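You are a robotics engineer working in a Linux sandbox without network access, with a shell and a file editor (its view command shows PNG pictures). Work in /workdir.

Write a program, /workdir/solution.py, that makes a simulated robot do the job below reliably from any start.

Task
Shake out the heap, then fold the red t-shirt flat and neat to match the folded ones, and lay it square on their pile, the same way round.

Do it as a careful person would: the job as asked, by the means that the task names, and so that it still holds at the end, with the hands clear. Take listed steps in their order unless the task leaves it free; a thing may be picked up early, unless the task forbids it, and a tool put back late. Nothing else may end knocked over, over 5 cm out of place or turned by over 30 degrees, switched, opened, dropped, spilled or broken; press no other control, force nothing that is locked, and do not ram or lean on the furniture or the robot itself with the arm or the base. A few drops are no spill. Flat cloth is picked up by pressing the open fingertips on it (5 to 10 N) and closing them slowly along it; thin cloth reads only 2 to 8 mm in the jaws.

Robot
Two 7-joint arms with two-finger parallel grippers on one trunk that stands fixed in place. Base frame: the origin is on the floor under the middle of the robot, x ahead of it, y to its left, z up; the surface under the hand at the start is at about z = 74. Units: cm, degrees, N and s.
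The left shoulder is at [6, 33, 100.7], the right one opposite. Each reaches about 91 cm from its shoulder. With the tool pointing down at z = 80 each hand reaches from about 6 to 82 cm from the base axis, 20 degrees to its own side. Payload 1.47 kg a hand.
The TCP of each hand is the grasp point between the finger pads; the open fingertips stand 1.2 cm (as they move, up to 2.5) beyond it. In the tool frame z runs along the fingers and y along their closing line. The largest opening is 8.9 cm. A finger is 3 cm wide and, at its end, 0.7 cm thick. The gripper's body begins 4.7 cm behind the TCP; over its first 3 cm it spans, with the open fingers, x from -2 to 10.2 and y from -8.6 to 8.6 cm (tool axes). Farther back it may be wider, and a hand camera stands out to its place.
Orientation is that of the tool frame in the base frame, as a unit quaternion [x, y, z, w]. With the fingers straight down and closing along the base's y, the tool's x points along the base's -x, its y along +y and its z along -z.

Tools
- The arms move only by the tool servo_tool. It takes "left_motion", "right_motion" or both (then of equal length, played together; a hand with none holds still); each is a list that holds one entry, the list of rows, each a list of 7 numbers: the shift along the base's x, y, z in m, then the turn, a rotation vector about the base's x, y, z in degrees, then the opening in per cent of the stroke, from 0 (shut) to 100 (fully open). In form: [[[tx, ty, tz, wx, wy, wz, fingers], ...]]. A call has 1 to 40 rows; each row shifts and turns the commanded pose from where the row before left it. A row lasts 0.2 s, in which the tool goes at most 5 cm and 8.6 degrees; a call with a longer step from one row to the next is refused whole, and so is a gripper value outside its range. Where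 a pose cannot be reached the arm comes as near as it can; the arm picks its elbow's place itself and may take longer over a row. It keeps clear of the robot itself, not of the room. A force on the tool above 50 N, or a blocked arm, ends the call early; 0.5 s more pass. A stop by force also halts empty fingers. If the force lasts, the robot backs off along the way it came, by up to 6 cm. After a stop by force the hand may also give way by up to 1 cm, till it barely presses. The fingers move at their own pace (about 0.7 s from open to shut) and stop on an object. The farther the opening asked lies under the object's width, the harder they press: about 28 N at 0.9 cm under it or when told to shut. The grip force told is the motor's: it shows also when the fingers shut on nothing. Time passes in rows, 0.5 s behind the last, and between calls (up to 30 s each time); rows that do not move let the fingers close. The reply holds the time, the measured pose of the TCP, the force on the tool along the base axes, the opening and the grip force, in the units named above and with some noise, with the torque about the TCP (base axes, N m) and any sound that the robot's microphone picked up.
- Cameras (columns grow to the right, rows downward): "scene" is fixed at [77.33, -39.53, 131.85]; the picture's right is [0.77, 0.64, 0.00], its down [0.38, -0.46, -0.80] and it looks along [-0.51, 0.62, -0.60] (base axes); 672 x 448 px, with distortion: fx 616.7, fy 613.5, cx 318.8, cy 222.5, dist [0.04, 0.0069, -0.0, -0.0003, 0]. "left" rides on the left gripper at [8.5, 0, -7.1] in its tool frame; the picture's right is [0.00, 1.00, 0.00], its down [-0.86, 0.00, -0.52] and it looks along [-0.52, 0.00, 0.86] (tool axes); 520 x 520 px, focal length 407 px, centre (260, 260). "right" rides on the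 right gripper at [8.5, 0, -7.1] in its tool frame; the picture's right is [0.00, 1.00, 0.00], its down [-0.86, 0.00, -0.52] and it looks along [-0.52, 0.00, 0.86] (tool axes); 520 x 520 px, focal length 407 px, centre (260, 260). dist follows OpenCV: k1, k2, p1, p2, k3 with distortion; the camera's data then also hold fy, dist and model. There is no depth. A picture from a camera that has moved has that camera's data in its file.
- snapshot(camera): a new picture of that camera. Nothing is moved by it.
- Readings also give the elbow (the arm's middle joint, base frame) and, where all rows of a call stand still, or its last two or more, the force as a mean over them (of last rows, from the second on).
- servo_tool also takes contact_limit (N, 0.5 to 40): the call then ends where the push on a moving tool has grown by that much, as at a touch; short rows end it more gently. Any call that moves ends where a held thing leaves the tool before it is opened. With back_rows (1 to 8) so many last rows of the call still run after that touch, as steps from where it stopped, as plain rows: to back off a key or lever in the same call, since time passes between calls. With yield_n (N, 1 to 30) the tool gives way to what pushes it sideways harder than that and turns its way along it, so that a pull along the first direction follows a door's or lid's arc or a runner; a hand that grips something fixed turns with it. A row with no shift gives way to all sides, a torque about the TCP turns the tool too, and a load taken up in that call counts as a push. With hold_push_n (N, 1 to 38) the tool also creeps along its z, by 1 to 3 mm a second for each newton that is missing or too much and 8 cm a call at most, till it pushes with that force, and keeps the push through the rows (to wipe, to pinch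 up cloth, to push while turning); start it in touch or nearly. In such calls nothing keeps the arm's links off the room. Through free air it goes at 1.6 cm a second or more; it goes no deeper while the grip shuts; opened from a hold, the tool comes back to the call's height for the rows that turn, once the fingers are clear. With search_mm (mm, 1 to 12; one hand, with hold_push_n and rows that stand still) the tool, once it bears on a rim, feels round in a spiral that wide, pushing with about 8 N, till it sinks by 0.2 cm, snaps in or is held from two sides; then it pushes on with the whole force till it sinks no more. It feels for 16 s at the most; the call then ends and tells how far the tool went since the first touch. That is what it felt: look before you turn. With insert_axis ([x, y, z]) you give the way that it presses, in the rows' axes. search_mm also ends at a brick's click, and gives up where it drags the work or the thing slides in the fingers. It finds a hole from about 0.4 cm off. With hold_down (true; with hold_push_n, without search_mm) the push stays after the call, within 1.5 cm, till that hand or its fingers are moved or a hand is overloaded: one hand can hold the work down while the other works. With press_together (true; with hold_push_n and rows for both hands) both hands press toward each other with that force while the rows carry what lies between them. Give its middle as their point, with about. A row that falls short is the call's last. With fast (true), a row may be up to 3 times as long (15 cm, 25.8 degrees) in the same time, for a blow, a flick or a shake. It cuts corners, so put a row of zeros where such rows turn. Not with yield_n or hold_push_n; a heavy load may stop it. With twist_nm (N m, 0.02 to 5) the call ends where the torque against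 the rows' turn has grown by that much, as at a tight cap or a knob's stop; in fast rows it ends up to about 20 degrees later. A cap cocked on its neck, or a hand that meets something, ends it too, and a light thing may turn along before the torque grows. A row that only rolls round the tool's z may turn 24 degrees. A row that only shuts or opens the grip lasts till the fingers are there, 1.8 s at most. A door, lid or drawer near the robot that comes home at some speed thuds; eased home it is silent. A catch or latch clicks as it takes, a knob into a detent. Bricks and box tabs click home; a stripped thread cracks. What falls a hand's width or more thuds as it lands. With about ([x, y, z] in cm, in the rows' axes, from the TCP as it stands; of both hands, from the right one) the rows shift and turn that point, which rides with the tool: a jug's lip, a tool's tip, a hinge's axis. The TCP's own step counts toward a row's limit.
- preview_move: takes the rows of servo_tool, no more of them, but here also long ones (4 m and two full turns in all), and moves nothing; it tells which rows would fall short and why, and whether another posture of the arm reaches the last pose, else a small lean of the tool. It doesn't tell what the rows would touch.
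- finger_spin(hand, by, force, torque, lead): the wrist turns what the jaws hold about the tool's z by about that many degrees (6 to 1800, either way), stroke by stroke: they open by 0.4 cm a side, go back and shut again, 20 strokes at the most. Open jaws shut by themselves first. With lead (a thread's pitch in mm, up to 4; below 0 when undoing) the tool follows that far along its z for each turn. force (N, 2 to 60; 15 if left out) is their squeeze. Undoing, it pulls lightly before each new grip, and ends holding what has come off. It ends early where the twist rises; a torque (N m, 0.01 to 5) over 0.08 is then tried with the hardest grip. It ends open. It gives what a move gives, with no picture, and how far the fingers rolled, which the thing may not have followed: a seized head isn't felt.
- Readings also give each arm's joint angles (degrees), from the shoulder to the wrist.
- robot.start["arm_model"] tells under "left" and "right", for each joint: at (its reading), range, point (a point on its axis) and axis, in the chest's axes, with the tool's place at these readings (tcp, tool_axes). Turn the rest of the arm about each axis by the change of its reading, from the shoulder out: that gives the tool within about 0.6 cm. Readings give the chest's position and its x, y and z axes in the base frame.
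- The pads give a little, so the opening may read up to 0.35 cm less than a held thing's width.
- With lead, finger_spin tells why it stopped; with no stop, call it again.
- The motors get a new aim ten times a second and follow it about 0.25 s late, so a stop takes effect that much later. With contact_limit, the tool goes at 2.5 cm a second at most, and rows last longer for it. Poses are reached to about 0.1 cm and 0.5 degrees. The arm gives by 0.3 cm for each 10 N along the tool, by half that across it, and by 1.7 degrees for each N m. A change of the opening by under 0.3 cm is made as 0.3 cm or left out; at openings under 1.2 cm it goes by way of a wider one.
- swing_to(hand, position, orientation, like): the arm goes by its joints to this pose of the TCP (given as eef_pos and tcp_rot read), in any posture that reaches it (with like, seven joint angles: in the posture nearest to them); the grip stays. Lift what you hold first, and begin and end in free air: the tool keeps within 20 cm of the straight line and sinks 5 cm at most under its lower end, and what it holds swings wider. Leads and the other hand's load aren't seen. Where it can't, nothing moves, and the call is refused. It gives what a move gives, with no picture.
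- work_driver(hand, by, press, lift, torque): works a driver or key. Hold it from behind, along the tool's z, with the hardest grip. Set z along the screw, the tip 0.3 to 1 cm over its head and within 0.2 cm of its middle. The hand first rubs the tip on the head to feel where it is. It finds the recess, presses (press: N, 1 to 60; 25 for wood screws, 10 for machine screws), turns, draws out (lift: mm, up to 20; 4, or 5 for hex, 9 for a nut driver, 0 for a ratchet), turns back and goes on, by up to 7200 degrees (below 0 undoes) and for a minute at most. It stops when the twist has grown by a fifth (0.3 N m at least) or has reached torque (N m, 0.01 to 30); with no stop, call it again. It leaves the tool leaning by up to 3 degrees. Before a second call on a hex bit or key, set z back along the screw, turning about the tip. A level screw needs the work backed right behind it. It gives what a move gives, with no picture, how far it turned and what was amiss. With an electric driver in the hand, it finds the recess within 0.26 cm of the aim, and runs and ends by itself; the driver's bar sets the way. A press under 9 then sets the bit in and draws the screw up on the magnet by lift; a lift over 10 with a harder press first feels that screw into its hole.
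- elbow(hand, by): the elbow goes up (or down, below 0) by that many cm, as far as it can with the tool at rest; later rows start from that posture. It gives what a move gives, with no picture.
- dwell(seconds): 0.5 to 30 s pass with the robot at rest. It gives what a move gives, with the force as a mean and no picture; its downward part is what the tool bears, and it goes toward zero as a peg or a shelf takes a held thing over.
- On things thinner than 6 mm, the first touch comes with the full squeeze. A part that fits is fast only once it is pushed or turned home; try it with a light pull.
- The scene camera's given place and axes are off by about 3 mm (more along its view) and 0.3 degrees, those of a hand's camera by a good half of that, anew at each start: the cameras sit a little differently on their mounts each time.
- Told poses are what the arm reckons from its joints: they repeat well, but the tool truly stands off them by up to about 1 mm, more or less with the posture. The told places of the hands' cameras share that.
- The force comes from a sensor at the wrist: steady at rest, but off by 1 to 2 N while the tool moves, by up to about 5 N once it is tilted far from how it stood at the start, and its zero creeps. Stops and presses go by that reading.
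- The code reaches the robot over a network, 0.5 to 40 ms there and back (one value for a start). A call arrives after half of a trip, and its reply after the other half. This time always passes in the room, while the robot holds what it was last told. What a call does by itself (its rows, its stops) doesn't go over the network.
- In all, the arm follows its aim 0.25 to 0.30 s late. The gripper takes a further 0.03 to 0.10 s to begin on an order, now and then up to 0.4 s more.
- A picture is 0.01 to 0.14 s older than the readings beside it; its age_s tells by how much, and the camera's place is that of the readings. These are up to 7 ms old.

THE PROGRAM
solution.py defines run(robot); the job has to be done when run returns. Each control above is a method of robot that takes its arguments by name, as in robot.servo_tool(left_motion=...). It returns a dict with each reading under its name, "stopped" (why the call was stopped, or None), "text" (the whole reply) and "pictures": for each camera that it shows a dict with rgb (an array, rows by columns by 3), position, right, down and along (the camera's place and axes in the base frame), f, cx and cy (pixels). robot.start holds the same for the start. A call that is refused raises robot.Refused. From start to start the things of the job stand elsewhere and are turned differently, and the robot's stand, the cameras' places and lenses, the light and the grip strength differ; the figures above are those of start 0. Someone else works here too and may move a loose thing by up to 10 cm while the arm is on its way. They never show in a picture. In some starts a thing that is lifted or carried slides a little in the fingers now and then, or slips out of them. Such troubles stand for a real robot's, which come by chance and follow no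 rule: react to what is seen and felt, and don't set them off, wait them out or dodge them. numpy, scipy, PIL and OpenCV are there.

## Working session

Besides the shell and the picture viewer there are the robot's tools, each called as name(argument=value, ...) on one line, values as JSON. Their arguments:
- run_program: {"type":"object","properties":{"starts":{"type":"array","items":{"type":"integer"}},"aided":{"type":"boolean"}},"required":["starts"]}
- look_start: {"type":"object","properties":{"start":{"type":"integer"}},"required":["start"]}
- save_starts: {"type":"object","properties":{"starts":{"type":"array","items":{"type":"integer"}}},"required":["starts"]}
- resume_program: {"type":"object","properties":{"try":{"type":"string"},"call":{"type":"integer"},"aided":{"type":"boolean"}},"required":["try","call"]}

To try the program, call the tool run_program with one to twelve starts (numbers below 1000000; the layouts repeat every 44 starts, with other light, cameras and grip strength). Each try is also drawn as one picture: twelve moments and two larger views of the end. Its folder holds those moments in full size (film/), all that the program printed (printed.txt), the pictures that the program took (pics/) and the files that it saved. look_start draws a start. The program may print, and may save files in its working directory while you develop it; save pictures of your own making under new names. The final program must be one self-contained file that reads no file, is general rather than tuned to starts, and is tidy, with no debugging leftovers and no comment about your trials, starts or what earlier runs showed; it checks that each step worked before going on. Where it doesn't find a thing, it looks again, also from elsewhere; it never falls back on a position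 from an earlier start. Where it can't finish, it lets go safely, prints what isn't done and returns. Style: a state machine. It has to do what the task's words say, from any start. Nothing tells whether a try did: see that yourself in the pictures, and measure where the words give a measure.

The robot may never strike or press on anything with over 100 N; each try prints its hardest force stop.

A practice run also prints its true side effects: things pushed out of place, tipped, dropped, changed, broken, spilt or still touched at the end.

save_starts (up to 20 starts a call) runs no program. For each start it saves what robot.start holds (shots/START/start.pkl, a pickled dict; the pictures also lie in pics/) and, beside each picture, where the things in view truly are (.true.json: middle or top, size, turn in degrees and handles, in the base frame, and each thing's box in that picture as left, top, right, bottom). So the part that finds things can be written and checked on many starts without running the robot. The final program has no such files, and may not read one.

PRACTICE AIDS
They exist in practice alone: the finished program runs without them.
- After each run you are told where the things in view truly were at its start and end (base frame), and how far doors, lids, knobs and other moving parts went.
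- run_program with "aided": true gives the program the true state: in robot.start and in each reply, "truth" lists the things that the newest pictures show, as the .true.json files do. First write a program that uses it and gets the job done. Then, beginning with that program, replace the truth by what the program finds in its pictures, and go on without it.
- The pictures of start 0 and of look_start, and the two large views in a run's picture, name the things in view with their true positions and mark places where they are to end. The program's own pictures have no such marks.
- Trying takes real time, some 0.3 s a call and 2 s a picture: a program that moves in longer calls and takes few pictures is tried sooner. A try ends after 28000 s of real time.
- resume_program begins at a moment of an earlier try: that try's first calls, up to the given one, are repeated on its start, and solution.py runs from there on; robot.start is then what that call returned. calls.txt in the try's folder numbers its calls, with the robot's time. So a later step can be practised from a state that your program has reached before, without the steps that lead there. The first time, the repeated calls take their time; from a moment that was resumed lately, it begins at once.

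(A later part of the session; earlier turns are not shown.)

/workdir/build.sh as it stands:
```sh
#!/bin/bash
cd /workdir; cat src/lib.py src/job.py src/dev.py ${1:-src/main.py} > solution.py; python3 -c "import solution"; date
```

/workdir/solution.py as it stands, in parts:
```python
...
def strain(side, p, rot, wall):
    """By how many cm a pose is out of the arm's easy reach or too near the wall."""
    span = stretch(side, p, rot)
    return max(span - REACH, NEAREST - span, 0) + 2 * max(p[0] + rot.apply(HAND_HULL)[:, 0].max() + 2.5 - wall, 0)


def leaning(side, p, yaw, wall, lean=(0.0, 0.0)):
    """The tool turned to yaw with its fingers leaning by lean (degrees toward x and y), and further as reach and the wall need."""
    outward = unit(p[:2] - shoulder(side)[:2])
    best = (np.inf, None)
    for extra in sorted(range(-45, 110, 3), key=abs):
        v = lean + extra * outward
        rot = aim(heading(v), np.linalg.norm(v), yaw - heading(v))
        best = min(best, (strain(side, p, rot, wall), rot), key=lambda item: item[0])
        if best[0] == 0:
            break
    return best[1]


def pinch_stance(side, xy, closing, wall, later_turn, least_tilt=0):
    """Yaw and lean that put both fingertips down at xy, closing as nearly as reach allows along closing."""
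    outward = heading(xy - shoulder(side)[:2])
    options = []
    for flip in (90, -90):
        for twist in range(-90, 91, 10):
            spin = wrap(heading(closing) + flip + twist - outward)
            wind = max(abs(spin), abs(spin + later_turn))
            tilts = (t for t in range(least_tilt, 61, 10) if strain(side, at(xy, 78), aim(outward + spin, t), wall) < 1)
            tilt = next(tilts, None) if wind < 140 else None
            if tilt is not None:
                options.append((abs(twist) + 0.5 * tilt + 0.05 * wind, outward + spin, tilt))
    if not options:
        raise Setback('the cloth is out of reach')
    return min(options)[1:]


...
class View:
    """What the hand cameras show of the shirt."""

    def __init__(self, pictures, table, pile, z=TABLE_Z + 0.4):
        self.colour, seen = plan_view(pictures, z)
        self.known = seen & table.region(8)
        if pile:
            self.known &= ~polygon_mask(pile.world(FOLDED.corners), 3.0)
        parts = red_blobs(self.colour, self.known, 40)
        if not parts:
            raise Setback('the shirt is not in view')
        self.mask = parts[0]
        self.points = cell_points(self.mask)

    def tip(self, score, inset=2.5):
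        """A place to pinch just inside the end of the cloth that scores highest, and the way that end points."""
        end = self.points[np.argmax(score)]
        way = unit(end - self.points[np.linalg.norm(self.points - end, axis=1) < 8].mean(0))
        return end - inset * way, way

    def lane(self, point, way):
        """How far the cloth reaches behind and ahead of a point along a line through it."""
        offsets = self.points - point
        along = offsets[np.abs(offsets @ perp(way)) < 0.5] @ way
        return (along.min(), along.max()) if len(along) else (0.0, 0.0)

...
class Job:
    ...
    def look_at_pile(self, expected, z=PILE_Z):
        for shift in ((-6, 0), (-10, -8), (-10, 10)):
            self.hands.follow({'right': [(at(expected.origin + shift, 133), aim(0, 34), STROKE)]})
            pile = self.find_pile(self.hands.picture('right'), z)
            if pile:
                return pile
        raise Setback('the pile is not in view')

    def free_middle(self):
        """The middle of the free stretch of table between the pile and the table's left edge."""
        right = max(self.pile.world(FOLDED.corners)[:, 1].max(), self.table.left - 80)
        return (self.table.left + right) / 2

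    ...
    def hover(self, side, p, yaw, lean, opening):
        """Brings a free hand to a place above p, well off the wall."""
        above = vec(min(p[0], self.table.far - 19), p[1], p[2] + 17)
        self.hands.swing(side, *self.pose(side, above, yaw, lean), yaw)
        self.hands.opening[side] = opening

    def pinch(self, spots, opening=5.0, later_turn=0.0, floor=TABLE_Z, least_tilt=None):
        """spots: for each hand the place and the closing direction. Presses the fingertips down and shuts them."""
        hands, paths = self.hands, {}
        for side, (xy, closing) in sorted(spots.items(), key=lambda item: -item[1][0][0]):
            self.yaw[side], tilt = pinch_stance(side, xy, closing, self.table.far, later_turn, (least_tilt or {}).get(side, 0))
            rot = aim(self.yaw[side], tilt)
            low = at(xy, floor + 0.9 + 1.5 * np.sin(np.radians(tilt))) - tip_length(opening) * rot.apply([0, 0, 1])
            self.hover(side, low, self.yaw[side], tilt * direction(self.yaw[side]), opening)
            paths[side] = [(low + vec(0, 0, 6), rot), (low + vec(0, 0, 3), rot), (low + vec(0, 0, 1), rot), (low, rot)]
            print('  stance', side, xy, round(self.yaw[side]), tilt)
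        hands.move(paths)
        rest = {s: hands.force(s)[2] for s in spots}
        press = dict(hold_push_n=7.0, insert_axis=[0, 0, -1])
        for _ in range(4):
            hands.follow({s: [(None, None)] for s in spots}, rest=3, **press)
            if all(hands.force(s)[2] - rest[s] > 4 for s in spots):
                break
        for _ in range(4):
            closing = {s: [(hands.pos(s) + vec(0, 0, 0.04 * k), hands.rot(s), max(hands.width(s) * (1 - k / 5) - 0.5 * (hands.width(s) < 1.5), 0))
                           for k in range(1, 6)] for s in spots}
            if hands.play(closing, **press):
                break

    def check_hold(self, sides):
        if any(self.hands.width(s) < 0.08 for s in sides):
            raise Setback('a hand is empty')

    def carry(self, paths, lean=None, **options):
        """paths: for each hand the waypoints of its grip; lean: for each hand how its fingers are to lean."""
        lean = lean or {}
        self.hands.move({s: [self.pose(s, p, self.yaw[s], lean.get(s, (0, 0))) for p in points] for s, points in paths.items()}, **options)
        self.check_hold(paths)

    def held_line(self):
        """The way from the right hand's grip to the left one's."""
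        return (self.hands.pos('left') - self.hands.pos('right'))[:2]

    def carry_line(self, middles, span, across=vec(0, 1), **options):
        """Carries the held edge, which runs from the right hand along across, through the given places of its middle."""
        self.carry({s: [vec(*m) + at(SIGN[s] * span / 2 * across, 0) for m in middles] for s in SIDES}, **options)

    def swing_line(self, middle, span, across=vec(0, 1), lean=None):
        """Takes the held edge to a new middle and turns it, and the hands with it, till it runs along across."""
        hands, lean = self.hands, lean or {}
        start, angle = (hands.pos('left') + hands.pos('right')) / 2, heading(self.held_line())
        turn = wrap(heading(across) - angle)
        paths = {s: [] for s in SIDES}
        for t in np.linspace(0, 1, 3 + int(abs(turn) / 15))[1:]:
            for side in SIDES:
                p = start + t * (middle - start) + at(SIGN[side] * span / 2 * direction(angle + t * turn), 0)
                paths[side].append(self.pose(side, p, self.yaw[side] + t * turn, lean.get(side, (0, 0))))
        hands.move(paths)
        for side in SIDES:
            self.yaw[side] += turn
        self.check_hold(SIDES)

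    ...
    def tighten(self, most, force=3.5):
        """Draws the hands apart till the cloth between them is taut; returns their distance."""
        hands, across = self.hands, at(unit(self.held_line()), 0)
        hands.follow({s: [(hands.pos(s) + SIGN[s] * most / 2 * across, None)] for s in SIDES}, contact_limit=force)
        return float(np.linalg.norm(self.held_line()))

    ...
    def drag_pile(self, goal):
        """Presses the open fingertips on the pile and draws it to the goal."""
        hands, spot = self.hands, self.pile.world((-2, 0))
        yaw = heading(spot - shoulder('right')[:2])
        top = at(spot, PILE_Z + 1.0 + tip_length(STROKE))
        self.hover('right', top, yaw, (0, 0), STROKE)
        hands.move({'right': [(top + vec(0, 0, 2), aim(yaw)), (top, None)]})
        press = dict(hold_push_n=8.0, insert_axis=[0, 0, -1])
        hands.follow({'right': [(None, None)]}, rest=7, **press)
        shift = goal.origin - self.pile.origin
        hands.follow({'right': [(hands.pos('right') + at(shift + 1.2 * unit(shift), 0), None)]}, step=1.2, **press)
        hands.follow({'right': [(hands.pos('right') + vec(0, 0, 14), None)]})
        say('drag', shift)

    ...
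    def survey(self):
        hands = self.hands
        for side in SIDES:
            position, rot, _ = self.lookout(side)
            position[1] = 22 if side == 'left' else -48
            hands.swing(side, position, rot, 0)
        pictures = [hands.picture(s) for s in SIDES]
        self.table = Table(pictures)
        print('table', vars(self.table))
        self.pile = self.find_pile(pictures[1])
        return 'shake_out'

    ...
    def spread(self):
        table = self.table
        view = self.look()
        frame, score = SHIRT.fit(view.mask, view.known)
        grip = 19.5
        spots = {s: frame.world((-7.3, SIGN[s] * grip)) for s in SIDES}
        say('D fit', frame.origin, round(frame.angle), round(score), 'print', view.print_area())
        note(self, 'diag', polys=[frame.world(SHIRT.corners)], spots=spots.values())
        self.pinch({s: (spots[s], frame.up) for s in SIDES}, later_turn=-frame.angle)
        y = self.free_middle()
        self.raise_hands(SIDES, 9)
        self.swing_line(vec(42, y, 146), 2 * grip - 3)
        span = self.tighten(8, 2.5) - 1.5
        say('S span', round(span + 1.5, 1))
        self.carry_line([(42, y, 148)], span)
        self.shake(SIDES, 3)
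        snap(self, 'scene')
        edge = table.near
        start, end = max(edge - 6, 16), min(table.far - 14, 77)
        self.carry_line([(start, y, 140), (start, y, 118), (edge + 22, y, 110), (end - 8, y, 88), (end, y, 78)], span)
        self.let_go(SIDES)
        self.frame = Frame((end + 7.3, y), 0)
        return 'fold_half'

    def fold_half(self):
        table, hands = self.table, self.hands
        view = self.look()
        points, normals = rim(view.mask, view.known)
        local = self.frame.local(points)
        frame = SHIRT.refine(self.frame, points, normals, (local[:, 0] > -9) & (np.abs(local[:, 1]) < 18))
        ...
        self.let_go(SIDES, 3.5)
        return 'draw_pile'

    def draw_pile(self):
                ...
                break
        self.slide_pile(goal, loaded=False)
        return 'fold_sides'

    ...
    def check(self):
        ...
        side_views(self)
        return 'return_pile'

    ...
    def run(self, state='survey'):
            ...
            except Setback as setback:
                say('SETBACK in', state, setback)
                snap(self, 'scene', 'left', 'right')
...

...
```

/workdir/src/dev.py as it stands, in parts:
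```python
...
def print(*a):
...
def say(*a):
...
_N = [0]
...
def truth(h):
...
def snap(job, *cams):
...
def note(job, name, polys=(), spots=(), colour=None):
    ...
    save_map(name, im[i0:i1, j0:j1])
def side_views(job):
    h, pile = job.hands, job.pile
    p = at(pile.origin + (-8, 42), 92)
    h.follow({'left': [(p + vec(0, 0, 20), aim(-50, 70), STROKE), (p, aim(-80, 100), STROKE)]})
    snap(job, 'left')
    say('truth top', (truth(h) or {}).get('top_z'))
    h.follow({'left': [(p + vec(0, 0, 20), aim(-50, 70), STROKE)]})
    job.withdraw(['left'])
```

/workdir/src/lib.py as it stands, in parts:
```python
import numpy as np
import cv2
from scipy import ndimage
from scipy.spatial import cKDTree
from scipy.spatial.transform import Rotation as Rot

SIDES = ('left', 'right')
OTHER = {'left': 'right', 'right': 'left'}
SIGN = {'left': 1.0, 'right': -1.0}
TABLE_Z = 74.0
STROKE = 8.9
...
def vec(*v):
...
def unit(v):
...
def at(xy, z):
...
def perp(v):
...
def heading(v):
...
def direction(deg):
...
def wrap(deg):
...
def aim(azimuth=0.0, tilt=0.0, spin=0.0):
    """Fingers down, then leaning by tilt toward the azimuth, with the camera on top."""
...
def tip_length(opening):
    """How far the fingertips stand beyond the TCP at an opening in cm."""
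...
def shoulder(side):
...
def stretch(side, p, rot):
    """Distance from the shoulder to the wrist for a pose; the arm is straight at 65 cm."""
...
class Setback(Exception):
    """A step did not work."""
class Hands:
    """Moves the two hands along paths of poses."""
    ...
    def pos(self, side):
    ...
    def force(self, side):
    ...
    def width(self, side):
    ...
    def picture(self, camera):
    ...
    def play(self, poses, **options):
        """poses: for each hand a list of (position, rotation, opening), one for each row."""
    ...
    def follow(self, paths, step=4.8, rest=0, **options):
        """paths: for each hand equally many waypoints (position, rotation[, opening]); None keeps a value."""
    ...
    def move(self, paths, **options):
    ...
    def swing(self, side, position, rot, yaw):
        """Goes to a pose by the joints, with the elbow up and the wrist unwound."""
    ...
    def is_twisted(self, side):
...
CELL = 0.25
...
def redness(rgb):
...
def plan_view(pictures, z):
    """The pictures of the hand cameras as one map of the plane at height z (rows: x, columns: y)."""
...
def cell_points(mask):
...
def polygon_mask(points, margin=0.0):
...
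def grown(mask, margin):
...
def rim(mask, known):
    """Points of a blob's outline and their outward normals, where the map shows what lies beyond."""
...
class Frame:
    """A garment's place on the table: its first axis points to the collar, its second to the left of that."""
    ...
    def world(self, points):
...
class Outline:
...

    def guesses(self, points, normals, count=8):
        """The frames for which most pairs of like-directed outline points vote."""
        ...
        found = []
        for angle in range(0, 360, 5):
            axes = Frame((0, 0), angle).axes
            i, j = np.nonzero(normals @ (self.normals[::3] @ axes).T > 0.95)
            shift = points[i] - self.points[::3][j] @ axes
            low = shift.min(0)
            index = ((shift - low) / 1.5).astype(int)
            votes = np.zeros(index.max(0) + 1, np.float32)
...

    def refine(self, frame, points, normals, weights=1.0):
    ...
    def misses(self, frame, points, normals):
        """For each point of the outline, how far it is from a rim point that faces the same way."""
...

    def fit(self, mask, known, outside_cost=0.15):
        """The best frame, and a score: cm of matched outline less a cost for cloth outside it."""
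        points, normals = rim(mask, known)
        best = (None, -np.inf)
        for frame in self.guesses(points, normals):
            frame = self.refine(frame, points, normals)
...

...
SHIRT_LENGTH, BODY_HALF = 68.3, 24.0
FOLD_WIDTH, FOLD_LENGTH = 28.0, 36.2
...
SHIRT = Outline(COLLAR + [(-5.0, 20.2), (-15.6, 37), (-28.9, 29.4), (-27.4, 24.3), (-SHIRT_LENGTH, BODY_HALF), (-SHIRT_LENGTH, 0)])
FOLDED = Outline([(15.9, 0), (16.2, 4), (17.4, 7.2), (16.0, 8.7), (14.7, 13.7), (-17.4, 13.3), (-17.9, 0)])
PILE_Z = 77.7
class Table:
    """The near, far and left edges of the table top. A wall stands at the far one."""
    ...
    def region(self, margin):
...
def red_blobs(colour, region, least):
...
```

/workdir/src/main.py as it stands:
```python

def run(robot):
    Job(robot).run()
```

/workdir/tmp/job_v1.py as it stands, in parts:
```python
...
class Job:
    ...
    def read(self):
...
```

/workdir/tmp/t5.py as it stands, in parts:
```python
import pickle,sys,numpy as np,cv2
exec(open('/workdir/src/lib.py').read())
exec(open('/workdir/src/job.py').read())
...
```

View /workdir/tmp/m.png

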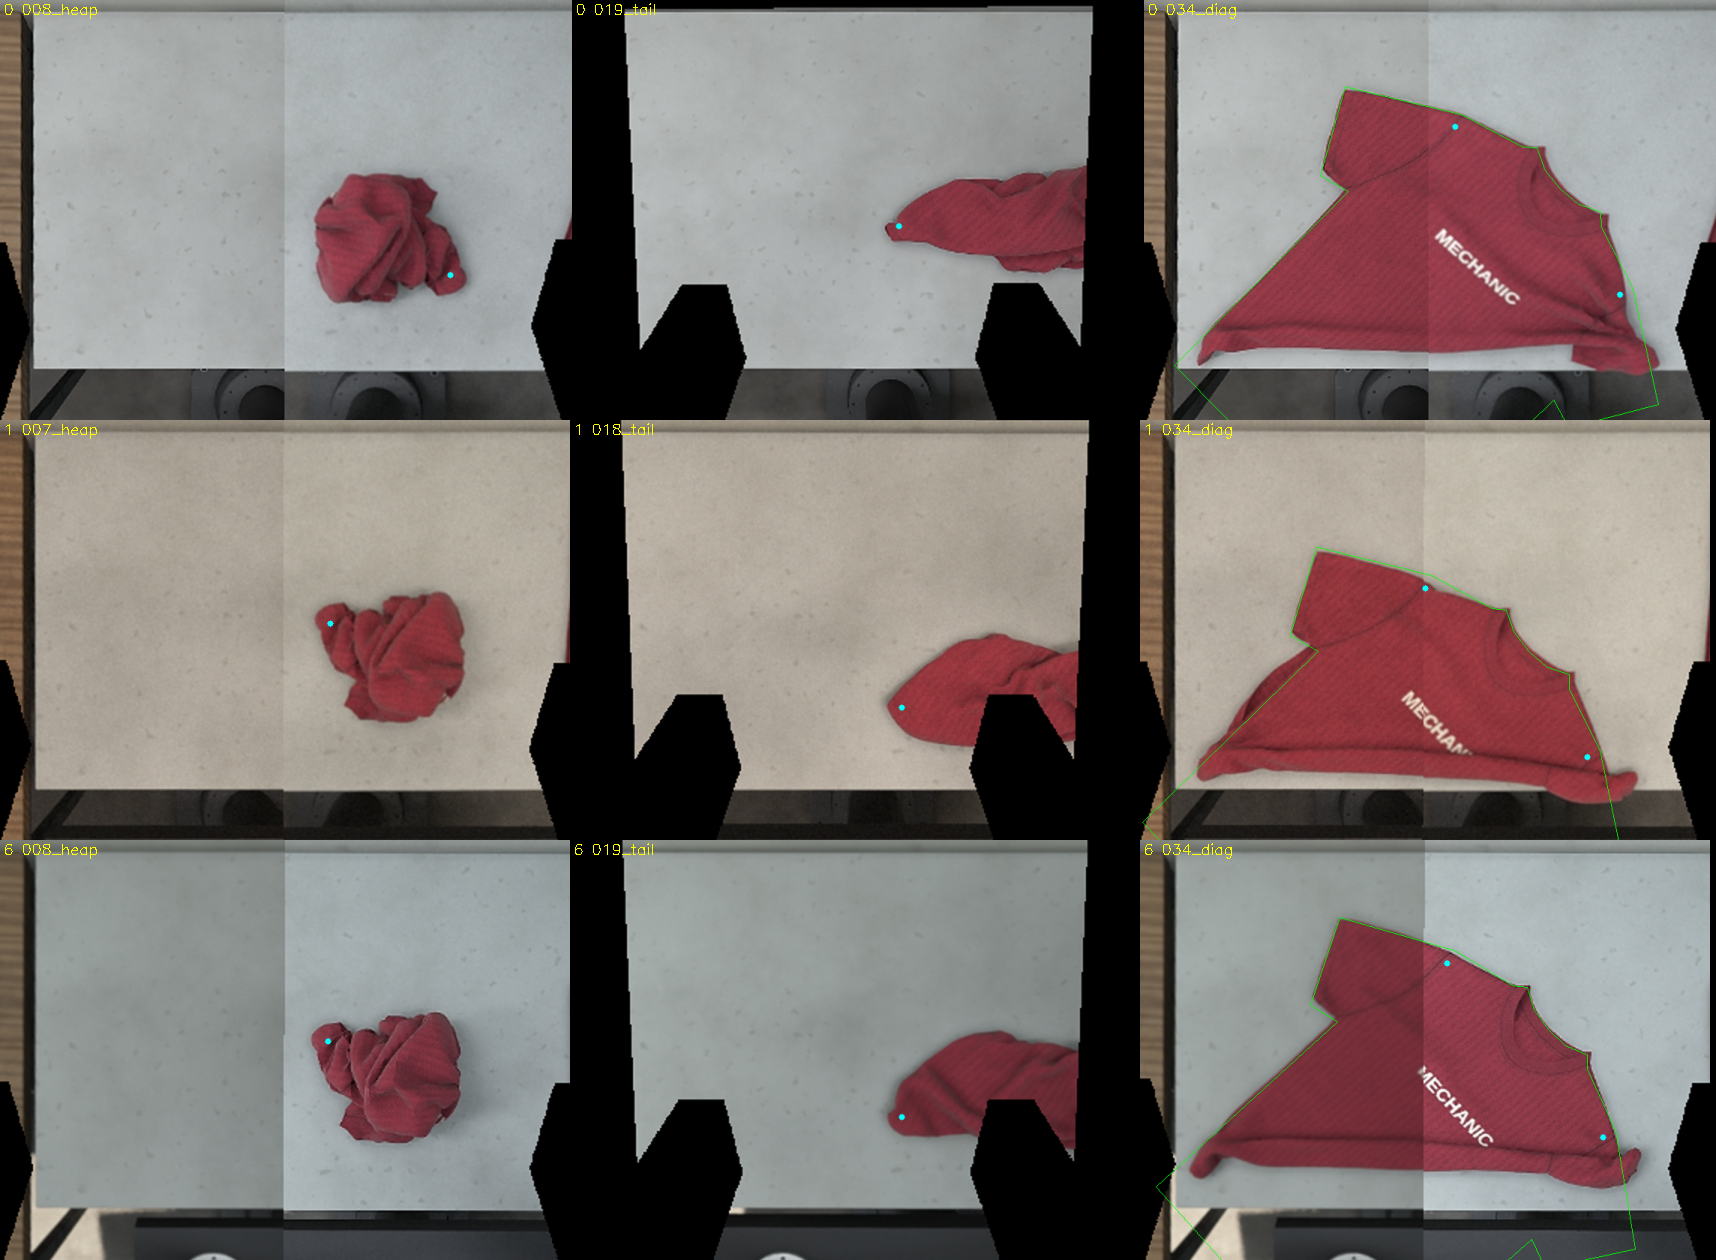

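```bash
cd /workdir && cp src/job.py tmp/job_v5.py && cp src/lib.py tmp/lib_v5.py && python3 - <<'E'
s=open('src/lib.py').read()
s=s.replace('''    def guesses(self, points, normals, count=8):''','''    def guesses(self, points, normals, angles, count=8):''')
s=s.replace('''        for angle in range(0, 360, 5):
            axes''','''        for angle in angles:
            axes''')
s=s.replace('''    def fit(self, mask, known, outside_cost=0.15):
        """The best frame, and a score: cm of matched outline less a cost for cloth outside it."""
        points, normals = rim(mask, known)
        best = (None, -np.inf)
        for frame in self.guesses(points, normals):''','''    def fit(self, mask, known, outside_cost=0.15, angles=range(0, 360, 5)):
        """The best frame, and a score: cm of matched outline less a cost for cloth outside it."""
        points, normals = rim(mask, known)
        best = (None, -np.inf)
        for frame in self.guesses(points, normals, angles):''')
s=s.replace('''            i, j = np.nonzero(normals @ (self.normals[::3] @ axes).T > 0.95)
''','''            i, j = np.nonzero(normals @ (self.normals[::3] @ axes).T > 0.95)
            if not len(i):
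                continue
''')
open('src/lib.py','w').write(s)
E
cat > src/job.py <<'E'


def shoulder_line(local):
    return (local[:, 0] > -9) & (np.abs(local[:, 1]) < 18)


def waist(local):
    return np.abs(local[:, 0] + 37.5) < 7


class View:
    """What the hand cameras show of the shirt."""

    def __init__(self, pictures, table, pile, z=TABLE_Z + 0.4):
        self.colour, seen = plan_view(pictures, z)
        self.known = seen & table.region(8)
        if pile:
            self.known &= ~polygon_mask(pile.world(FOLDED.corners), 3.0)
        parts = red_blobs(self.colour, self.known, 60)
        if not parts:
            raise Setback('the shirt is not in view')
        self.mask = parts[0]
        self.points = cell_points(self.mask)
        self.rim = rim(self.mask, self.known)
        self.lettering = cell_points(~grown(~self.mask, 1.0) & (redness(self.colour) < 0.2))
        self.shows_front = len(self.lettering) * CELL ** 2 > 8

    def tip(self, score, inset=2.5):
        """A place to pinch just inside the end of the cloth that scores highest, and the way that end points."""
        end = self.points[np.argmax(score)]
        way = unit(end - self.points[np.linalg.norm(self.points - end, axis=1) < 8].mean(0))
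        return end - inset * way, way

    def lane(self, point, way):
        """How far the cloth reaches behind and ahead of a point along a line through it."""
        offsets = self.points - point
        along = offsets[np.abs(offsets @ perp(way)) < 0.5] @ way
        return (along.min(), along.max()) if len(along) else (0.0, 0.0)

    def settle(self, frame, *parts):
        """The frame near the given one in which these parts of the shirt's outline fit best."""
        for _ in range(2):
            local = frame.local(self.rim[0])
            frame = SHIRT.refine(frame, *self.rim, np.any([part(local) for part in parts], axis=0))
        return frame

    def share(self, frame, part, tolerance=2.0):
        """How much of a part of the shirt's outline is where the frame has it."""
        return np.mean(SHIRT.misses(frame, *self.rim)[part(SHIRT.points)] < tolerance)

    def open_shoulders(self):
        """The shirt's frame, if its collar and shoulders lie open."""
        frame, score = SHIRT.fit(self.mask, self.known)
        print('fit', frame.origin, round(frame.angle), round(score), 'share', round(self.share(frame, shoulder_line), 2), 'print', len(self.lettering) / 16)
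        return frame if score > 60 and self.share(frame, shoulder_line) > 0.55 else None

    def spread_shirt(self, expected, slack):
        """The shirt's frame, if it lies flat and straight from the collar to below the waist."""
        frame = self.settle(self.settle(expected, shoulder_line), shoulder_line, waist)
        low, high = self.lane(frame.world((-FOLD_LENGTH, 0)), perp(frame.up))
        shares = [self.share(frame, part, 2.0 * slack) for part in (shoulder_line, waist)]
        say('S', frame.origin, round(frame.angle), 'collar', round(self.settle(expected, shoulder_line).angle), 'sides', vec(low, high), 'shares', vec(*shares) * 100)
        return frame if self.shows_front and min(shares) > 0.6 and high - low > 2 * BODY_HALF - 5 * slack else None

    def halved_shirt(self, slack):
        """The shirt's frame, square to its fold, if it lies folded in half straight and to the right length."""
        near = self.points[self.points[:, 0] < self.points[:, 0].min() + 8]
        guess = Frame((near[:, 0].min() + FOLD_LENGTH, (near[:, 1].min() + near[:, 1].max()) / 2), 0)
        collar = self.settle(guess, shoulder_line)
        lengths = [-self.lane(collar.world((0, v)), collar.up)[0] for v in (-14, 14)]
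        skew = np.degrees(np.arctan2(lengths[1] - lengths[0], 28))
        frame = Frame(collar.origin, collar.angle + skew)
        low, high = self.lane(frame.world((4 - FOLD_LENGTH, 0)), perp(frame.up))
        errors = (skew / 4, (np.mean(lengths) - FOLD_LENGTH) / 1.6, (low + BODY_HALF) / 3.5, (high - BODY_HALF) / 3.5)
        say('H', frame.origin, round(frame.angle), 'skew', round(skew, 1), 'length', round(np.mean(lengths), 1), 'sides', vec(low, high), 'share', round(self.share(collar, shoulder_line), 2))
        return frame if self.shows_front and self.share(collar, shoulder_line) > 0.7 and np.abs(errors).max() < slack else None

    def is_stacked(self, pile):
        """Whether nothing stands out over the pile's edges and the print lies on its middle line."""
        over = np.sum(self.mask & ~polygon_mask(pile.world(FOLDED.corners), 2.7)) * CELL ** 2
        say('over', over, 'print', pile.local(self.lettering).mean(0), len(self.lettering) / 16)
        return over < 2 and self.shows_front and abs(pile.local(self.lettering)[:, 1].mean()) < 2.5


# ---------------------------------------------------------------- how the hands stand

NEAREST, REACH = 19.0, 60.5
HAND_HULL = np.array([(x, y * sign, z) for sign in (1, -1) for x, y, z in
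                      ((10.5, 5, -4.7), (10.5, 5, -11), (2.5, 8.7, -5), (-2.5, 8.7, -5), (-6, 5, -16), (0, 3, 2.5))])


def strain(side, p, rot, wall):
    """By how many cm a pose is out of the arm's easy reach or too near the wall."""
    span = stretch(side, p, rot)
    return max(span - REACH, NEAREST - span, 0) + 2 * max(p[0] + rot.apply(HAND_HULL)[:, 0].max() + 2.5 - wall, 0)


def leaning(side, p, yaw, wall, lean=(0.0, 0.0)):
    """The tool turned to yaw with its fingers leaning by lean (degrees toward x and y), and further as reach and the wall need."""
    outward = unit(p[:2] - shoulder(side)[:2])
    best = (np.inf, None)
    for extra in sorted(range(-45, 110, 3), key=abs):
        v = lean + extra * outward
        rot = aim(heading(v), np.linalg.norm(v), yaw - heading(v))
        best = min(best, (strain(side, p, rot, wall), rot), key=lambda item: item[0])
        if best[0] == 0:
            break
    return best[1]


def arm_line(side, p, rot):
    """Points along the hand, its camera and the forearm."""
    hand = p + rot.apply([(0, 0, -5), (8.5, 0, -7), (0, 0, -15), (0, 0, -24.7)])
    back = unit(shoulder(side) + vec(0, 0, 22) - hand[-1])
    return np.vstack([hand, hand[-1] + np.outer((8, 16, 24), back)])


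def pinch_stances(spots, wall, later_turn, flips):
    """For each hand the yaw and lean that put both fingertips down at its spot, closing as nearly as may be as asked."""
    options = {}
    for side, (xy, closing) in spots.items():
        outward, p = heading(xy - shoulder(side)[:2]), at(xy, 78)
        options[side] = []
        for flip, twist, tilt in product(flips, range(-90, 91, 10), range(0, 61, 10)):
            spin = wrap(heading(closing) + flip + twist - outward)
            wind, rot = max(abs(spin), abs(spin + later_turn)), aim(outward + spin, tilt)
            if wind < 150 and strain(side, p, rot, wall) < 1:
                options[side].append((abs(twist) + 0.6 * tilt + 0.05 * wind, outward + spin, tilt, arm_line(side, p, rot)))
        if not options[side]:
            raise Setback('the cloth is out of reach')
        options[side] = sorted(options[side], key=lambda option: option[0])[:40]

    def cost(choice):
        gap = cdist(choice[0][3], choice[1][3]).min() if len(choice) == 2 else np.inf
        return sum(option[0] for option in choice) + 10 * max(19.5 - gap, 0)

    return {side: option[1:3] for side, option in zip(options, min(product(*options.values()), key=cost))}


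class Pushes:
    """Pushes with two upright fingertips on the pile's sides and near end. Places in the plane are complex numbers here."""

    GYRATION = 14.0

    def __init__(self):
        edges = ((90, 14.2, range(-8, 11, 2)), (-90, 14.2, range(-10, 9, 2)), (0, 18.0, range(-6, 7, 2)))
        rows = [(inward, depth, offset, travel) for inward, depth, offsets in edges for offset in offsets
                for travel in (*np.arange(1.0, 8), *np.arange(8.0, 29, 2)) if abs(offset) * travel < self.GYRATION ** 2]
        self.inward, depth, self.offset, self.travel = np.array(rows).T
        self.way = np.exp(1j * np.radians(self.inward))
        self.place = (1j * self.offset - depth - 1.4) * self.way

    def after(self, origin, angle, part=1.0):
        turn = -part * self.travel * self.offset / self.GYRATION ** 2
        return origin + part * self.travel * np.sinc(turn / (2 * np.pi)) * self.way * np.exp(1j * (angle + turn / 2)), angle + turn

    def reached(self, side, origin, angle):
        """Which pushes an arm reaches from beginning to end with its camera turned away from the pile."""
        fine, spins = True, []
        for (o, a), gap in (((origin, angle), 3.0), (self.after(origin, angle), 0.0)):
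            arm = o + np.exp(1j * a) * (self.place - gap * self.way) - complex(*shoulder(side)[:2])
            spins.append(np.angle(-self.way * np.exp(1j * a) / arm, deg=True))
            fine = fine & (np.abs(arm) > 26) & (np.abs(arm) < 69) & (np.abs(spins[-1]) < 158)
        return fine & (np.abs(spins[1] - spins[0]) < 180)

    def best(self, pile, goal, place_weight, left_limit):
        """The first of the one or two pushes that take the pile nearest to the goal: its hand, place and the frames on the way."""
        start = complex(*pile.origin), np.radians(pile.angle)

        def effort(origin, angle):
            allowed = self.reached('left', origin, angle) | self.reached('right', origin, angle)
            return np.where(allowed & (self.after(origin, angle)[0].imag < left_limit), 0.5 + 0.02 * self.travel, np.inf)

        def miss(origin, angle):
            return np.hypot(place_weight * np.abs(origin - complex(*goal.origin)), 12 * (angle - np.radians(goal.angle)))

        first = self.after(*start)
        column = first[0][:, None], first[1][:, None]
        total = effort(*start) + np.minimum(miss(*first), (effort(*column) + miss(*self.after(*column))).min(1))
        k = int(np.argmin(total))
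        if total[k] >= miss(*start):
            return None
        poses = (self.after(*start, part) for part in np.linspace(0, 1, 2 + int(self.travel[k] / 3)))
        frames = [Frame((o[k].real, o[k].imag), np.degrees(a[k])) for o, a in poses]
        side = 'right' if self.reached('right', *start)[k] else 'left'
        return side, vec(self.place[k].real, self.place[k].imag), self.inward[k], frames


# ---------------------------------------------------------------- looking and handling

class Worker:
    """What the robot can do at the table."""

    def __init__(self, robot):
        self.hands = Hands(robot)
        self.pushes = Pushes()
        self.table = self.pile = None
        self.yaw = {s: 0.0 for s in SIDES}

    def lookout(self, side):
        near, left = (self.table.near, self.table.left) if self.table else (27.0, 52.0)
        return vec(near + 17, left - (22 if side == 'left' else 60), 133), aim(0, 40), STROKE

    def withdraw(self, sides=SIDES):
        hands = self.hands
        hands.follow({s: [self.lookout(s)] for s in sides})
        for side in sides:
            position, rot, _ = self.lookout(side)
            if hands.is_twisted(side) or np.linalg.norm(hands.pos(side) - position) > 2:
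                hands.swing(side, position, rot, 0)

    def look(self, z=TABLE_Z + 0.4):
        self.withdraw()
        view = View([self.hands.picture(s) for s in SIDES], self.table, self.pile, z)
        self.view = view  # dev
        return view

    def picture_from_above(self, xy):
        self.hands.follow({'right': [(at(xy - (6, 0), 133), aim(0, 34), STROKE)]})
        return self.hands.picture('right')

    def pile_in(self, picture, z=PILE_Z, angles=range(0, 360, 5)):
        colour, seen = plan_view([picture], z)
        fits = [FOLDED.fit(m, seen, 0.005, angles) for m in red_blobs(colour, self.table.region(6), 700)]
        frame, score = max(fits, key=lambda item: item[1], default=(None, 0))
        if frame: print('pile', frame.origin, frame.angle, score)
        if frame: note(self, 'pile', polys=[frame.world(FOLDED.corners)], colour=colour)
        return frame if score > 45 else None

    def look_at_pile(self, expected, z=PILE_Z, leeway=40):
        for shift in ((0, 0), (-4, -8), (-4, 10)):
            pile = self.pile_in(self.picture_from_above(expected.origin + shift), z, expected.angle + np.arange(-leeway, leeway, 5))
            if pile:
                return pile
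        raise Setback('the pile is not in view')

    def free_middle(self):
        """The middle of the free stretch of table between the pile and the table's left edge."""
        right = max(self.pile.world(FOLDED.corners)[:, 1].max(), self.table.left - 80)
        return (self.table.left + right) / 2

    # ---- cloth

    def pose(self, side, p, yaw, lean=(0.0, 0.0)):
        return vec(*p), leaning(side, vec(*p), yaw, self.table.far, lean)

    def hover(self, side, p, yaw, lean, opening):
        """Brings a free hand to a place above p, well off the wall."""
        above = vec(min(p[0], self.table.far - 19), p[1], p[2] + 17)
        self.hands.swing(side, *self.pose(side, above, yaw, lean), yaw)
        self.hands.opening[side] = opening

    def pinch(self, spots, opening=5.0, later_turn=0.0, floor=TABLE_Z, flips=(90, -90)):
        """spots: for each hand the place and the closing direction. Presses the fingertips down and shuts them."""
        hands, paths = self.hands, {}
        crowded = len(spots) == 2 and spots['left'][0][1] - spots['right'][0][1] < 20
        for side, (yaw, tilt) in pinch_stances(spots, self.table.far, later_turn, flips).items():
            self.yaw[side], rot = yaw, aim(yaw, tilt)
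            low = at(spots[side][0], floor + 0.9 + 1.5 * np.sin(np.radians(tilt))) - tip_length(opening) * rot.apply([0, 0, 1])
            self.hover(side, low + vec(0, 8 * SIGN[side] * crowded, 0), yaw, tilt * direction(yaw), opening)
            paths[side] = [(low + vec(0, 0, height), rot) for height in (6, 3, 1, 0)]
            print('  stance', side, spots[side][0], round(yaw), tilt)
        hands.move(paths)
        rest = {s: hands.force(s)[2] for s in spots}
        press = dict(hold_push_n=7.0, insert_axis=[0, 0, -1])
        for _ in range(4):
            hands.follow({s: [(None, None)] for s in spots}, rest=3, **press)
            if all(hands.force(s)[2] - rest[s] > 4 for s in spots):
                break
        for _ in range(4):
            closing = {s: [(hands.pos(s) + vec(0, 0, 0.04 * k), hands.rot(s), max(hands.width(s) * (1 - k / 5) - 0.5 * (hands.width(s) < 1.5), 0))
                           for k in range(1, 6)] for s in spots}
            if hands.play(closing, **press):
                break

    def holds(self, side):
        return 0.08 <= self.hands.width(side) < 2.5

    def check_hold(self, sides):
        if not all(self.holds(s) for s in sides):
            raise Setback('a hand is empty')

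    def carry(self, paths, lean=None, **options):
        """paths: for each hand the waypoints of its grip; lean: for each hand how its fingers are to lean."""
        lean = lean or {}
        self.hands.move({s: [self.pose(s, p, self.yaw[s], lean.get(s, (0, 0))) for p in points] for s, points in paths.items()}, **options)
        self.check_hold(paths)

    def held_line(self):
        """The way from the right hand's grip to the left one's."""
        return (self.hands.pos('left') - self.hands.pos('right'))[:2]

    def carry_line(self, middles, span, across=vec(0, 1), **options):
        """Carries the held edge, which runs from the right hand along across, through the given places of its middle."""
        self.carry({s: [vec(*m) + at(SIGN[s] * span / 2 * across, 0) for m in middles] for s in SIDES}, **options)

    def swing_line(self, middle, span, across=vec(0, 1), lean=None):
        """Takes the held edge to a new middle and turns it, and the hands with it, till it runs along across."""
        hands, lean = self.hands, lean or {}
        start, angle = (hands.pos('left') + hands.pos('right')) / 2, heading(self.held_line())
        turn = wrap(heading(across) - angle)
        paths = {s: [] for s in SIDES}
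        for t in np.linspace(0, 1, 3 + int(abs(turn) / 15))[1:]:
            for side in SIDES:
                p = start + t * (middle - start) + at(SIGN[side] * span / 2 * direction(angle + t * turn), 0)
                paths[side].append(self.pose(side, p, self.yaw[side] + t * turn, lean.get(side, (0, 0))))
        hands.move(paths)
        for side in SIDES:
            self.yaw[side] += turn
        self.check_hold(SIDES)

    def raise_hands(self, sides, by):
        self.carry({s: [self.hands.pos(s) + vec(0, 0, by)] for s in sides})

    def tighten(self, most, force=3.5):
        """Draws the hands apart till the cloth between them is taut; returns their distance."""
        hands, across = self.hands, at(unit(self.held_line()), 0)
        hands.follow({s: [(hands.pos(s) + SIGN[s] * most / 2 * across, None)] for s in SIDES}, contact_limit=force)
        return float(np.linalg.norm(self.held_line()))

    def shake(self, sides, times, depth=12.0):
        hands = self.hands
        hands.play({s: [(hands.pos(s) - vec(0, 0, dz), hands.rot(s), 0.0) for dz in (depth, 0) * times + (0,)] for s in sides}, fast=True)
        self.check_hold(sides)

    def let_go(self, sides, opening=4.5):
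        hands = self.hands
        hands.follow({s: [(hands.pos(s) + vec(0, 0, 0.05), None, opening)] for s in sides}, rest=1)
        hands.follow({s: [(hands.pos(s) + vec(0, 0, 9) - 3 * hands.rot(s).apply([0, 0, 1]), None)] for s in sides})

    def put_down(self):
        """Lays whatever the hands hold on the free part of the table, and takes them up."""
        hands = self.hands
        holding = [s for s in SIDES if self.holds(s)]
        idle = [s for s in SIDES if s not in holding]
        if idle:
            self.let_go(idle)
            hands.follow({s: [(vec(38, 50 * SIGN[s], 135), aim(0, 50), STROKE)] for s in idle})
        if holding and max(hands.pos(s)[2] for s in holding) > TABLE_Z + 12:
            middle = np.mean([hands.pos(s) for s in holding], axis=0)
            y = self.free_middle() + 6
            way = [at(middle, 150), vec(self.table.near + 32, y, 150), vec(self.table.near + 14, y, 84)]
            hands.follow({s: [self.pose(s, p + at(hands.pos(s) - middle, 0), self.yaw[s]) for p in way] for s in holding})
        if holding:
            self.let_go(holding)

    # ---- pile

    def push_pile(self, side, place, inward, frames):
        """One push with the open fingertips against the pile's edge."""
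        hands = self.hands

        def pose(frame, gap=0.0, lift=0.0):
            tips = at(frame.world(place - gap * direction(inward)), TABLE_Z + 0.7 + lift)
            return tips + vec(0, 0, tip_length(STROKE)), aim(frame.angle + inward + 180), STROKE

        first, last = frames[0], frames[-1]
        self.hover(side, pose(first, 3)[0], first.angle + inward + 180, (0, 0), STROKE)
        if hands.follow({side: [pose(first, 3, 6)]}) and hands.follow({side: [pose(first, 3)]}, contact_limit=8.0):
            hands.follow({side: [pose(frame) for frame in frames]}, step=1.6)
        back = hands.pos(side) - at(2.5 * direction(last.angle + inward), 0)
        hands.follow({side: [(back, None)]})
        hands.follow({side: [self.pose(side, hands.pos(side) + vec(0, 0, 22), last.angle + inward + 180)]})
        print('push', side, inward, place, '->', last.origin, round(last.angle))
        if side == 'left':
            self.withdraw(['left'])

    def drag_pile(self, goal):
        """Presses the open fingertips on the pile and draws it to the goal."""
        hands, spot = self.hands, self.pile.world((-2, 0))
        yaw = heading(spot - shoulder('right')[:2])
        top = at(spot, PILE_Z + 1.0 + tip_length(STROKE))
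        self.hover('right', top, yaw, (0, 0), STROKE)
        hands.move({'right': [(top + vec(0, 0, 2), aim(yaw)), (top, None)]})
        press = dict(hold_push_n=8.0, insert_axis=[0, 0, -1])
        hands.follow({'right': [(None, None)]}, rest=7, **press)
        shift = goal.origin - self.pile.origin
        hands.follow({'right': [(hands.pos('right') + at(shift + 1.2 * unit(shift), 0), None)]}, step=1.2, **press)
        hands.follow({'right': [(hands.pos('right') + vec(0, 0, 14), None)]})
        print('drag', shift)

    def slide_pile(self, goal, loaded):
        """Pushes the pile, and drags it if nothing lies on it, to the goal; returns how far off it is left."""
        for _ in range(8):
            off, turned = np.linalg.norm(self.pile.origin - goal.origin), abs(wrap(self.pile.angle - goal.angle)) > 7
            if off < 1.8 and not turned:
                break
            if loaded:
                push = self.pushes.best(self.pile, goal, 1.0, np.inf)
            else:
                push = self.pushes.best(self.pile, goal, 0.15, max(goal.origin[1], self.pile.origin[1]) + 2) if turned else None
            if push:
                self.push_pile(*push)
            elif loaded or off < 1.8:
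                break
            else:
                self.drag_pile(goal)
            self.pile = self.look_at_pile(push[-1][-1] if push else Frame(goal.origin, self.pile.angle), PILE_Z + 1.2 * loaded)
            print('  at', self.pile.origin, round(self.pile.angle), 'goal', goal.origin, round(goal.angle))
        say('slid', _, self.pile.origin - goal.origin, round(self.pile.angle - goal.angle))
        return np.linalg.norm(self.pile.origin - goal.origin)


# ---------------------------------------------------------------- the job

class Job(Worker):
    """The state machine. Each state looks whether the one before it worked, acts, and names the next."""

    MOST_VISITS = 7

    def __init__(self, robot):
        super().__init__(robot)
        self.visits = Counter()
        self.home = self.laid = None
        self.loaded = False
        self.faults = []

    def slack(self, state):
        """Tolerances widen a little each time a step has to be done again."""
        return 1 + 0.2 * max(self.visits[state] - 1, 0)

    def survey(self):
        hands = self.hands
        for side in SIDES:
            position, rot, _ = self.lookout(side)
            position[1] = 22 if side == 'left' else -48
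            hands.swing(side, position, rot, 0)
        pictures = [hands.picture(s) for s in SIDES]
        self.table = Table(pictures)
        print('table', vars(self.table))
        self.pile = self.pile_in(pictures[1]) or self.look_at_pile(Frame((self.table.near + 28, -45), 0), leeway=180)
        return 'shake_out'

    def shake_out(self):
        """Hangs the shirt from one end, takes the end that hung lowest with the other hand and lays it out between them."""
        hands, table = self.hands, self.table
        view = self.look()
        frame = view.open_shoulders()
        if frame:
            # Face down, a sleeve goes to the hand of the other side: that turns the shirt over.
            sleeve = 'right' if view.shows_front or frame.angle < 0 else 'left'
            first = sleeve if view.shows_front else OTHER[sleeve]
            score = frame.local(view.points) @ (0.4, SIGN[sleeve])
        else:
            score = np.linalg.norm(view.points - view.points.mean(0), axis=1)
            first = 'right' if np.linalg.norm(view.tip(score)[0] - shoulder('right')[:2]) < 72 else 'left'
        second, sign = OTHER[first], SIGN[first]
        spot, way = view.tip(score)
        note(self, 'heap', spots=[spot])
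        self.pinch({first: (spot, perp(way))}, 6.0, flips=[90])
        x = float(np.clip(table.near + 22, 44, 50))
        y = self.free_middle() - (12 if first == 'right' else 0)
        self.raise_hands([first], 14)
        self.yaw[first] = -30.0 * sign
        hands.follow({second: [(vec(40, y - 50 * sign, 135), aim(0, 50))]})
        self.carry({first: [at(spot, 112), (x, y, 162)]})
        self.shake([first], 3)
        self.carry({first: [(x, y, 152), (x, y + 34 * sign, 116)]})
        hands.follow({second: [(vec(x - 6, y - 10 * sign, 122), aim(0, 35))]})
        view = View([hands.picture(second)], table, self.pile)
        self.view = view  # dev
        spot, way = view.tip(np.linalg.norm(view.points - hands.pos(first)[:2], axis=1), 2.2)
        note(self, 'tail', spots=[spot])
        self.pinch({second: (spot, perp(way))})
        self.raise_hands([second], 15)
        self.yaw = {s: 0.0 for s in SIDES}
        y = self.free_middle()
        self.carry_line([(x + 4, y, 132)], min(np.linalg.norm(hands.pos('left') - hands.pos('right')) + 10, 64))
        span = self.tighten(26) - 3
        say('D span', round(span + 3, 1))
        self.carry_line([(x + 4, y, 132)], span)
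        self.shake(SIDES, 2)
        end = max(table.near + 3, 28)
        y = min(y, table.left - 6 - span / 2)
        self.carry_line([(end + 43, y, 120), (end + 6, y, 86), (end, y, 80)], span)
        self.let_go(SIDES)
        return 'spread'

    def spread(self):
        """Shakes the shirt by its shoulders and draws it over the table's near edge, face up."""
        table = self.table
        view = self.look()
        frame = view.open_shoulders()
        if not frame or not view.shows_front:
            note(self, 'diag')
            return 'shake_out'
        spots = {}
        for side in SIDES:
            spot = frame.world((-7.3, SIGN[side] * 19.5))
            if side == 'right' and VAR['grip']: spot = frame.world((-6.5, -17.0))  # dev
            spots[side] = spot + min(view.lane(spot, frame.up)[1] - 1.2, 0) * frame.up
        note(self, 'diag', polys=[frame.world(SHIRT.corners)], spots=spots.values())
        self.pinch({s: (spots[s], frame.up) for s in SIDES}, later_turn=-frame.angle)
        y = self.free_middle()
        self.raise_hands(SIDES, 9)
        self.swing_line(vec(42, y, 146), np.linalg.norm(self.held_line()) - 2)
        span = self.tighten(9, 2.5) - 1.5
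        print('S span', round(span + 1.5, 1))
        self.carry_line([(42, y, 148)], span)
        self.shake(SIDES, 3)
        snap(self, 'scene')
        edge = table.near
        start, end = max(edge - 6, 16), min(table.far - 14, 77)
        self.carry_line([(start, y, 140), (start, y, 118), (edge + 22, y, 110), (end - 8, y, 88), (end, y, 78)], span)
        self.let_go(SIDES)
        self.laid = Frame((end + 7.3, y), 0)
        return 'fold_half'

    def fold_half(self):
        """Lifts the shirt by its sides at the waist, so that the hem falls in behind, and lays it down again."""
        table = self.table
        view = self.look()
        frame = view.spread_shirt(self.laid, self.slack('spread'))
        if not frame:
            note(self, 'flat')
            return 'spread'
        up, across = frame.up, perp(frame.up)
        middle = frame.world((1.0 - FOLD_LENGTH, 0))
        low, high = view.lane(middle, across)
        spots = {'left': middle + (high - 2.0) * across, 'right': middle + (low + 2.0) * across}
        note(self, 'flat', polys=[frame.world(SHIRT.corners)], spots=spots.values())
        middle, span = (spots['left'] + spots['right']) / 2, high - low - 3.5
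        x, y = max(table.near + 3, 28), min(table.left - 26, 23)
        self.pinch({s: (spots[s], up) for s in SIDES}, later_turn=-frame.angle)
        self.carry_line([at(middle + 2 * up, 86), at(middle + 8 * up, 102), at(middle + 10 * up, 116)], span, across)
        self.swing_line(vec(x + 22, y, 126), span)
        span = self.tighten(5, 2.5) - 0.5
        print('H span', round(span, 1))
        self.shake(SIDES, 2, 9.0)
        snap(self, 'scene')
        start = min(x + 46, table.far - 9)
        self.carry_line([(start, y, 115)], span)
        self.carry_line([(start - 4, y, 106), (x + 10, y, 82), (x, y, 77.5)], span, lean={s: vec(25, 0) for s in SIDES})
        self.let_go(SIDES, 3.5)
        return 'draw_pile'

    def draw_pile(self):
        """Slides the pile to where both hands reach over it."""
        view = self.look(TABLE_Z + 0.7)
        note(self, 'halved')
        if not view.halved_shirt(self.slack('fold_half')):
            return 'start_over'
        self.pile = self.look_at_pile(self.pile)
        self.home = self.home or self.pile
        for y in range(-33, -46, -1):
            goal = Frame((max(self.table.near + 24, 47), y), -35)
            if not np.any(view.mask & polygon_mask(goal.world(FOLDED.corners), 3.5)):
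                break
        if self.slide_pile(goal, loaded=False) > 5:
            raise Setback('the pile is not within reach')
        return 'fold_sides'

    def fold_sides(self):
        """Lifts the shirt by its right fold line and lays it on the pile to and fro, which turns both sides under."""
        view = self.look(TABLE_Z + 0.7)
        frame = view.halved_shirt(self.slack('fold_half') + 0.2)
        if not frame:
            return 'start_over'
        pile, up = self.pile, frame.up
        line = frame.world((0, -FOLD_WIDTH / 2))
        low, high = view.lane(line, up)
        ends = {'left': low + 2.0, 'right': high - VAR['inset']}
        spots = {s: line + ends[s] * up for s in SIDES}
        middle, span = (spots['left'] + spots['right']) / 2, ends['right'] - ends['left'] + 0.3
        note(self, 'half', polys=[frame.world(SHIRT.corners)], spots=spots.values())

        def place(inward, height):
            along = (ends['left'] + ends['right'] - low) / 2 + 0.2
            return at(pile.world((along, inward - FOLD_WIDTH / 2)), PILE_Z + 0.2 + height)

        self.pinch({s: (spots[s], perp(up)) for s in SIDES}, later_turn=wrap(pile.angle - frame.angle))
        lean = {'left': vec(0, -25)}
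        self.carry_line([at(middle + 2 * perp(up), 86), at(middle + 8 * perp(up), 104)], span, -up, lean=lean)
        self.swing_line(place(5, 56), span, -pile.up, lean)
        snap(self, 'scene')
        self.carry_line([place(7, 52), place(21, 37), place(32, 28.5), place(37, 27.5)], span, -pile.up, lean=lean)
        self.carry_line([place(27, 27.5), place(13.5, 18), place(5, 7), place(2.5, 4)], span, -pile.up)
        self.loaded = True
        self.let_go(SIDES, 3.5)
        return 'check_stack'

    def check_stack(self):
        self.withdraw(['left'])
        view = View([self.picture_from_above(self.pile.origin)], self.table, None, PILE_Z + 1.5)
        packet_report(self, view)  # dev
        if view.is_stacked(self.pile):
            return 'return_pile'
        if self.visits['check_stack'] < VAR['checks']:
            return 'start_over'
        self.faults.append('the shirt does not lie neatly on the pile')
        return 'return_pile'

    def start_over(self):
        """Takes the shirt off the pile and slides the pile back, which frees the table again."""
        if self.loaded:
            self.withdraw()
            self.pinch({'right': (self.pile.world((13, -6)), perp(self.pile.up))}, floor=PILE_Z + 2)
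            self.raise_hands(['right'], 20)
            self.loaded = False
            self.put_down()
        if self.home:
            self.withdraw()
            self.pile = self.look_at_pile(self.pile)
            self.slide_pile(self.home, loaded=False)
        return 'shake_out'

    def return_pile(self):
        if self.visits['return_pile'] > 1 or not self.loaded:
            self.withdraw()
            self.pile = self.look_at_pile(self.pile, PILE_Z + 1.2 * self.loaded)
        if self.slide_pile(self.home, self.loaded) > 3.5:
            raise Setback('the pile is not back in its place')
        return 'done'

    def give_up(self, state):
        if state == 'return_pile':
            self.faults.append('the pile is not back in its place')
            return 'done'
        self.faults.append('the shirt is not folded and stacked; stopped at ' + state.replace('_', ' '))
        return 'return_pile' if self.home else 'done'

    def run(self, state='survey'):
        while state != 'done':
            if self.visits[state] == self.MOST_VISITS:
                state = self.give_up(state)
                continue
            self.visits[state] += 1
            if dev_state(self, state): return
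            try:
                state = getattr(self, state)()
            except (Setback, self.hands.robot.Refused) as setback:
                say('SETBACK in', state, setback)
                if self.pile:
                    self.put_down()
        self.withdraw()
        for fault in self.faults:
            say('Not done:', fault)
E
python3 - <<'E'
s=open('/workdir/src/lib.py').read()
s=s.replace('''import numpy as np
import cv2
from scipy import ndimage
from scipy.spatial import cKDTree
''','''from collections import Counter
from itertools import product

import cv2
import numpy as np
from scipy import ndimage
from scipy.spatial import cKDTree
from scipy.spatial.distance import cdist
''')
open('/workdir/src/lib.py','w').write(s)
s=open('/workdir/src/dev.py').read()
s=s[:s.index('def side_views')]+'''def side_views(job):
    h, pile = job.hands, job.pile
    p = at(pile.origin + (-12, 42), 97)
    h.follow({'left': [(p + vec(0, 0, 20), aim(-50, 60), STROKE), (p, aim(-75, 85), STROKE)]})
    pic = h.picture('left'); cv2.imwrite(f'{_N[0]:03d}_side.png', pic['rgb'][130:430, :, ::-1])
    h.follow({'left': [(p + vec(0, 0, 20), aim(-50, 60), STROKE)]})
    job.withdraw(['left'])
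def packet_report(job, view):
    job.view = view; pile = job.pile
    L = np.array([view.lane(pile.world((0, v)), pile.up) for v in (11, 7, -7, -11)]); W = np.array([view.lane(pile.world((u, 0)), perp(pile.up)) for u in (-15, 0, 12)])
    say('near', L[:, 0], 'far', L[:, 1], 'right', W[:, 0], 'left', W[:, 1], 'top', (truth(job.hands) or {}).get('top_z'))
    note(job, 'packet', polys=[pile.world(FOLDED.corners)])
    if VAR['side']: side_views(job)
    if VAR['pat']:
        h = job.hands
        for k, u in enumerate((9, -9)):
            p = at(pile.world((u, -11.5)), PILE_Z + 8)
            yaw = pile.angle + 90
            if k == 0: job.hover('right', p, yaw, (0, 0), STROKE)
            h.follow({'right': [(p, aim(yaw), STROKE)]})
            h.follow({'right': [(p - vec(0, 0, 5.7), None)]}, step=1.5, rest=1)
            h.follow({'right': [(p, None)]})
        job.view = view = View([job.picture_from_above(pile.origin)], job.table, None, PILE_Z + 1.5)
        say('patted top', (truth(job.hands) or {}).get('top_z'))
        note(job, 'patted', polys=[pile.world(FOLDED.corners)])
        if VAR['side']: side_views(job)
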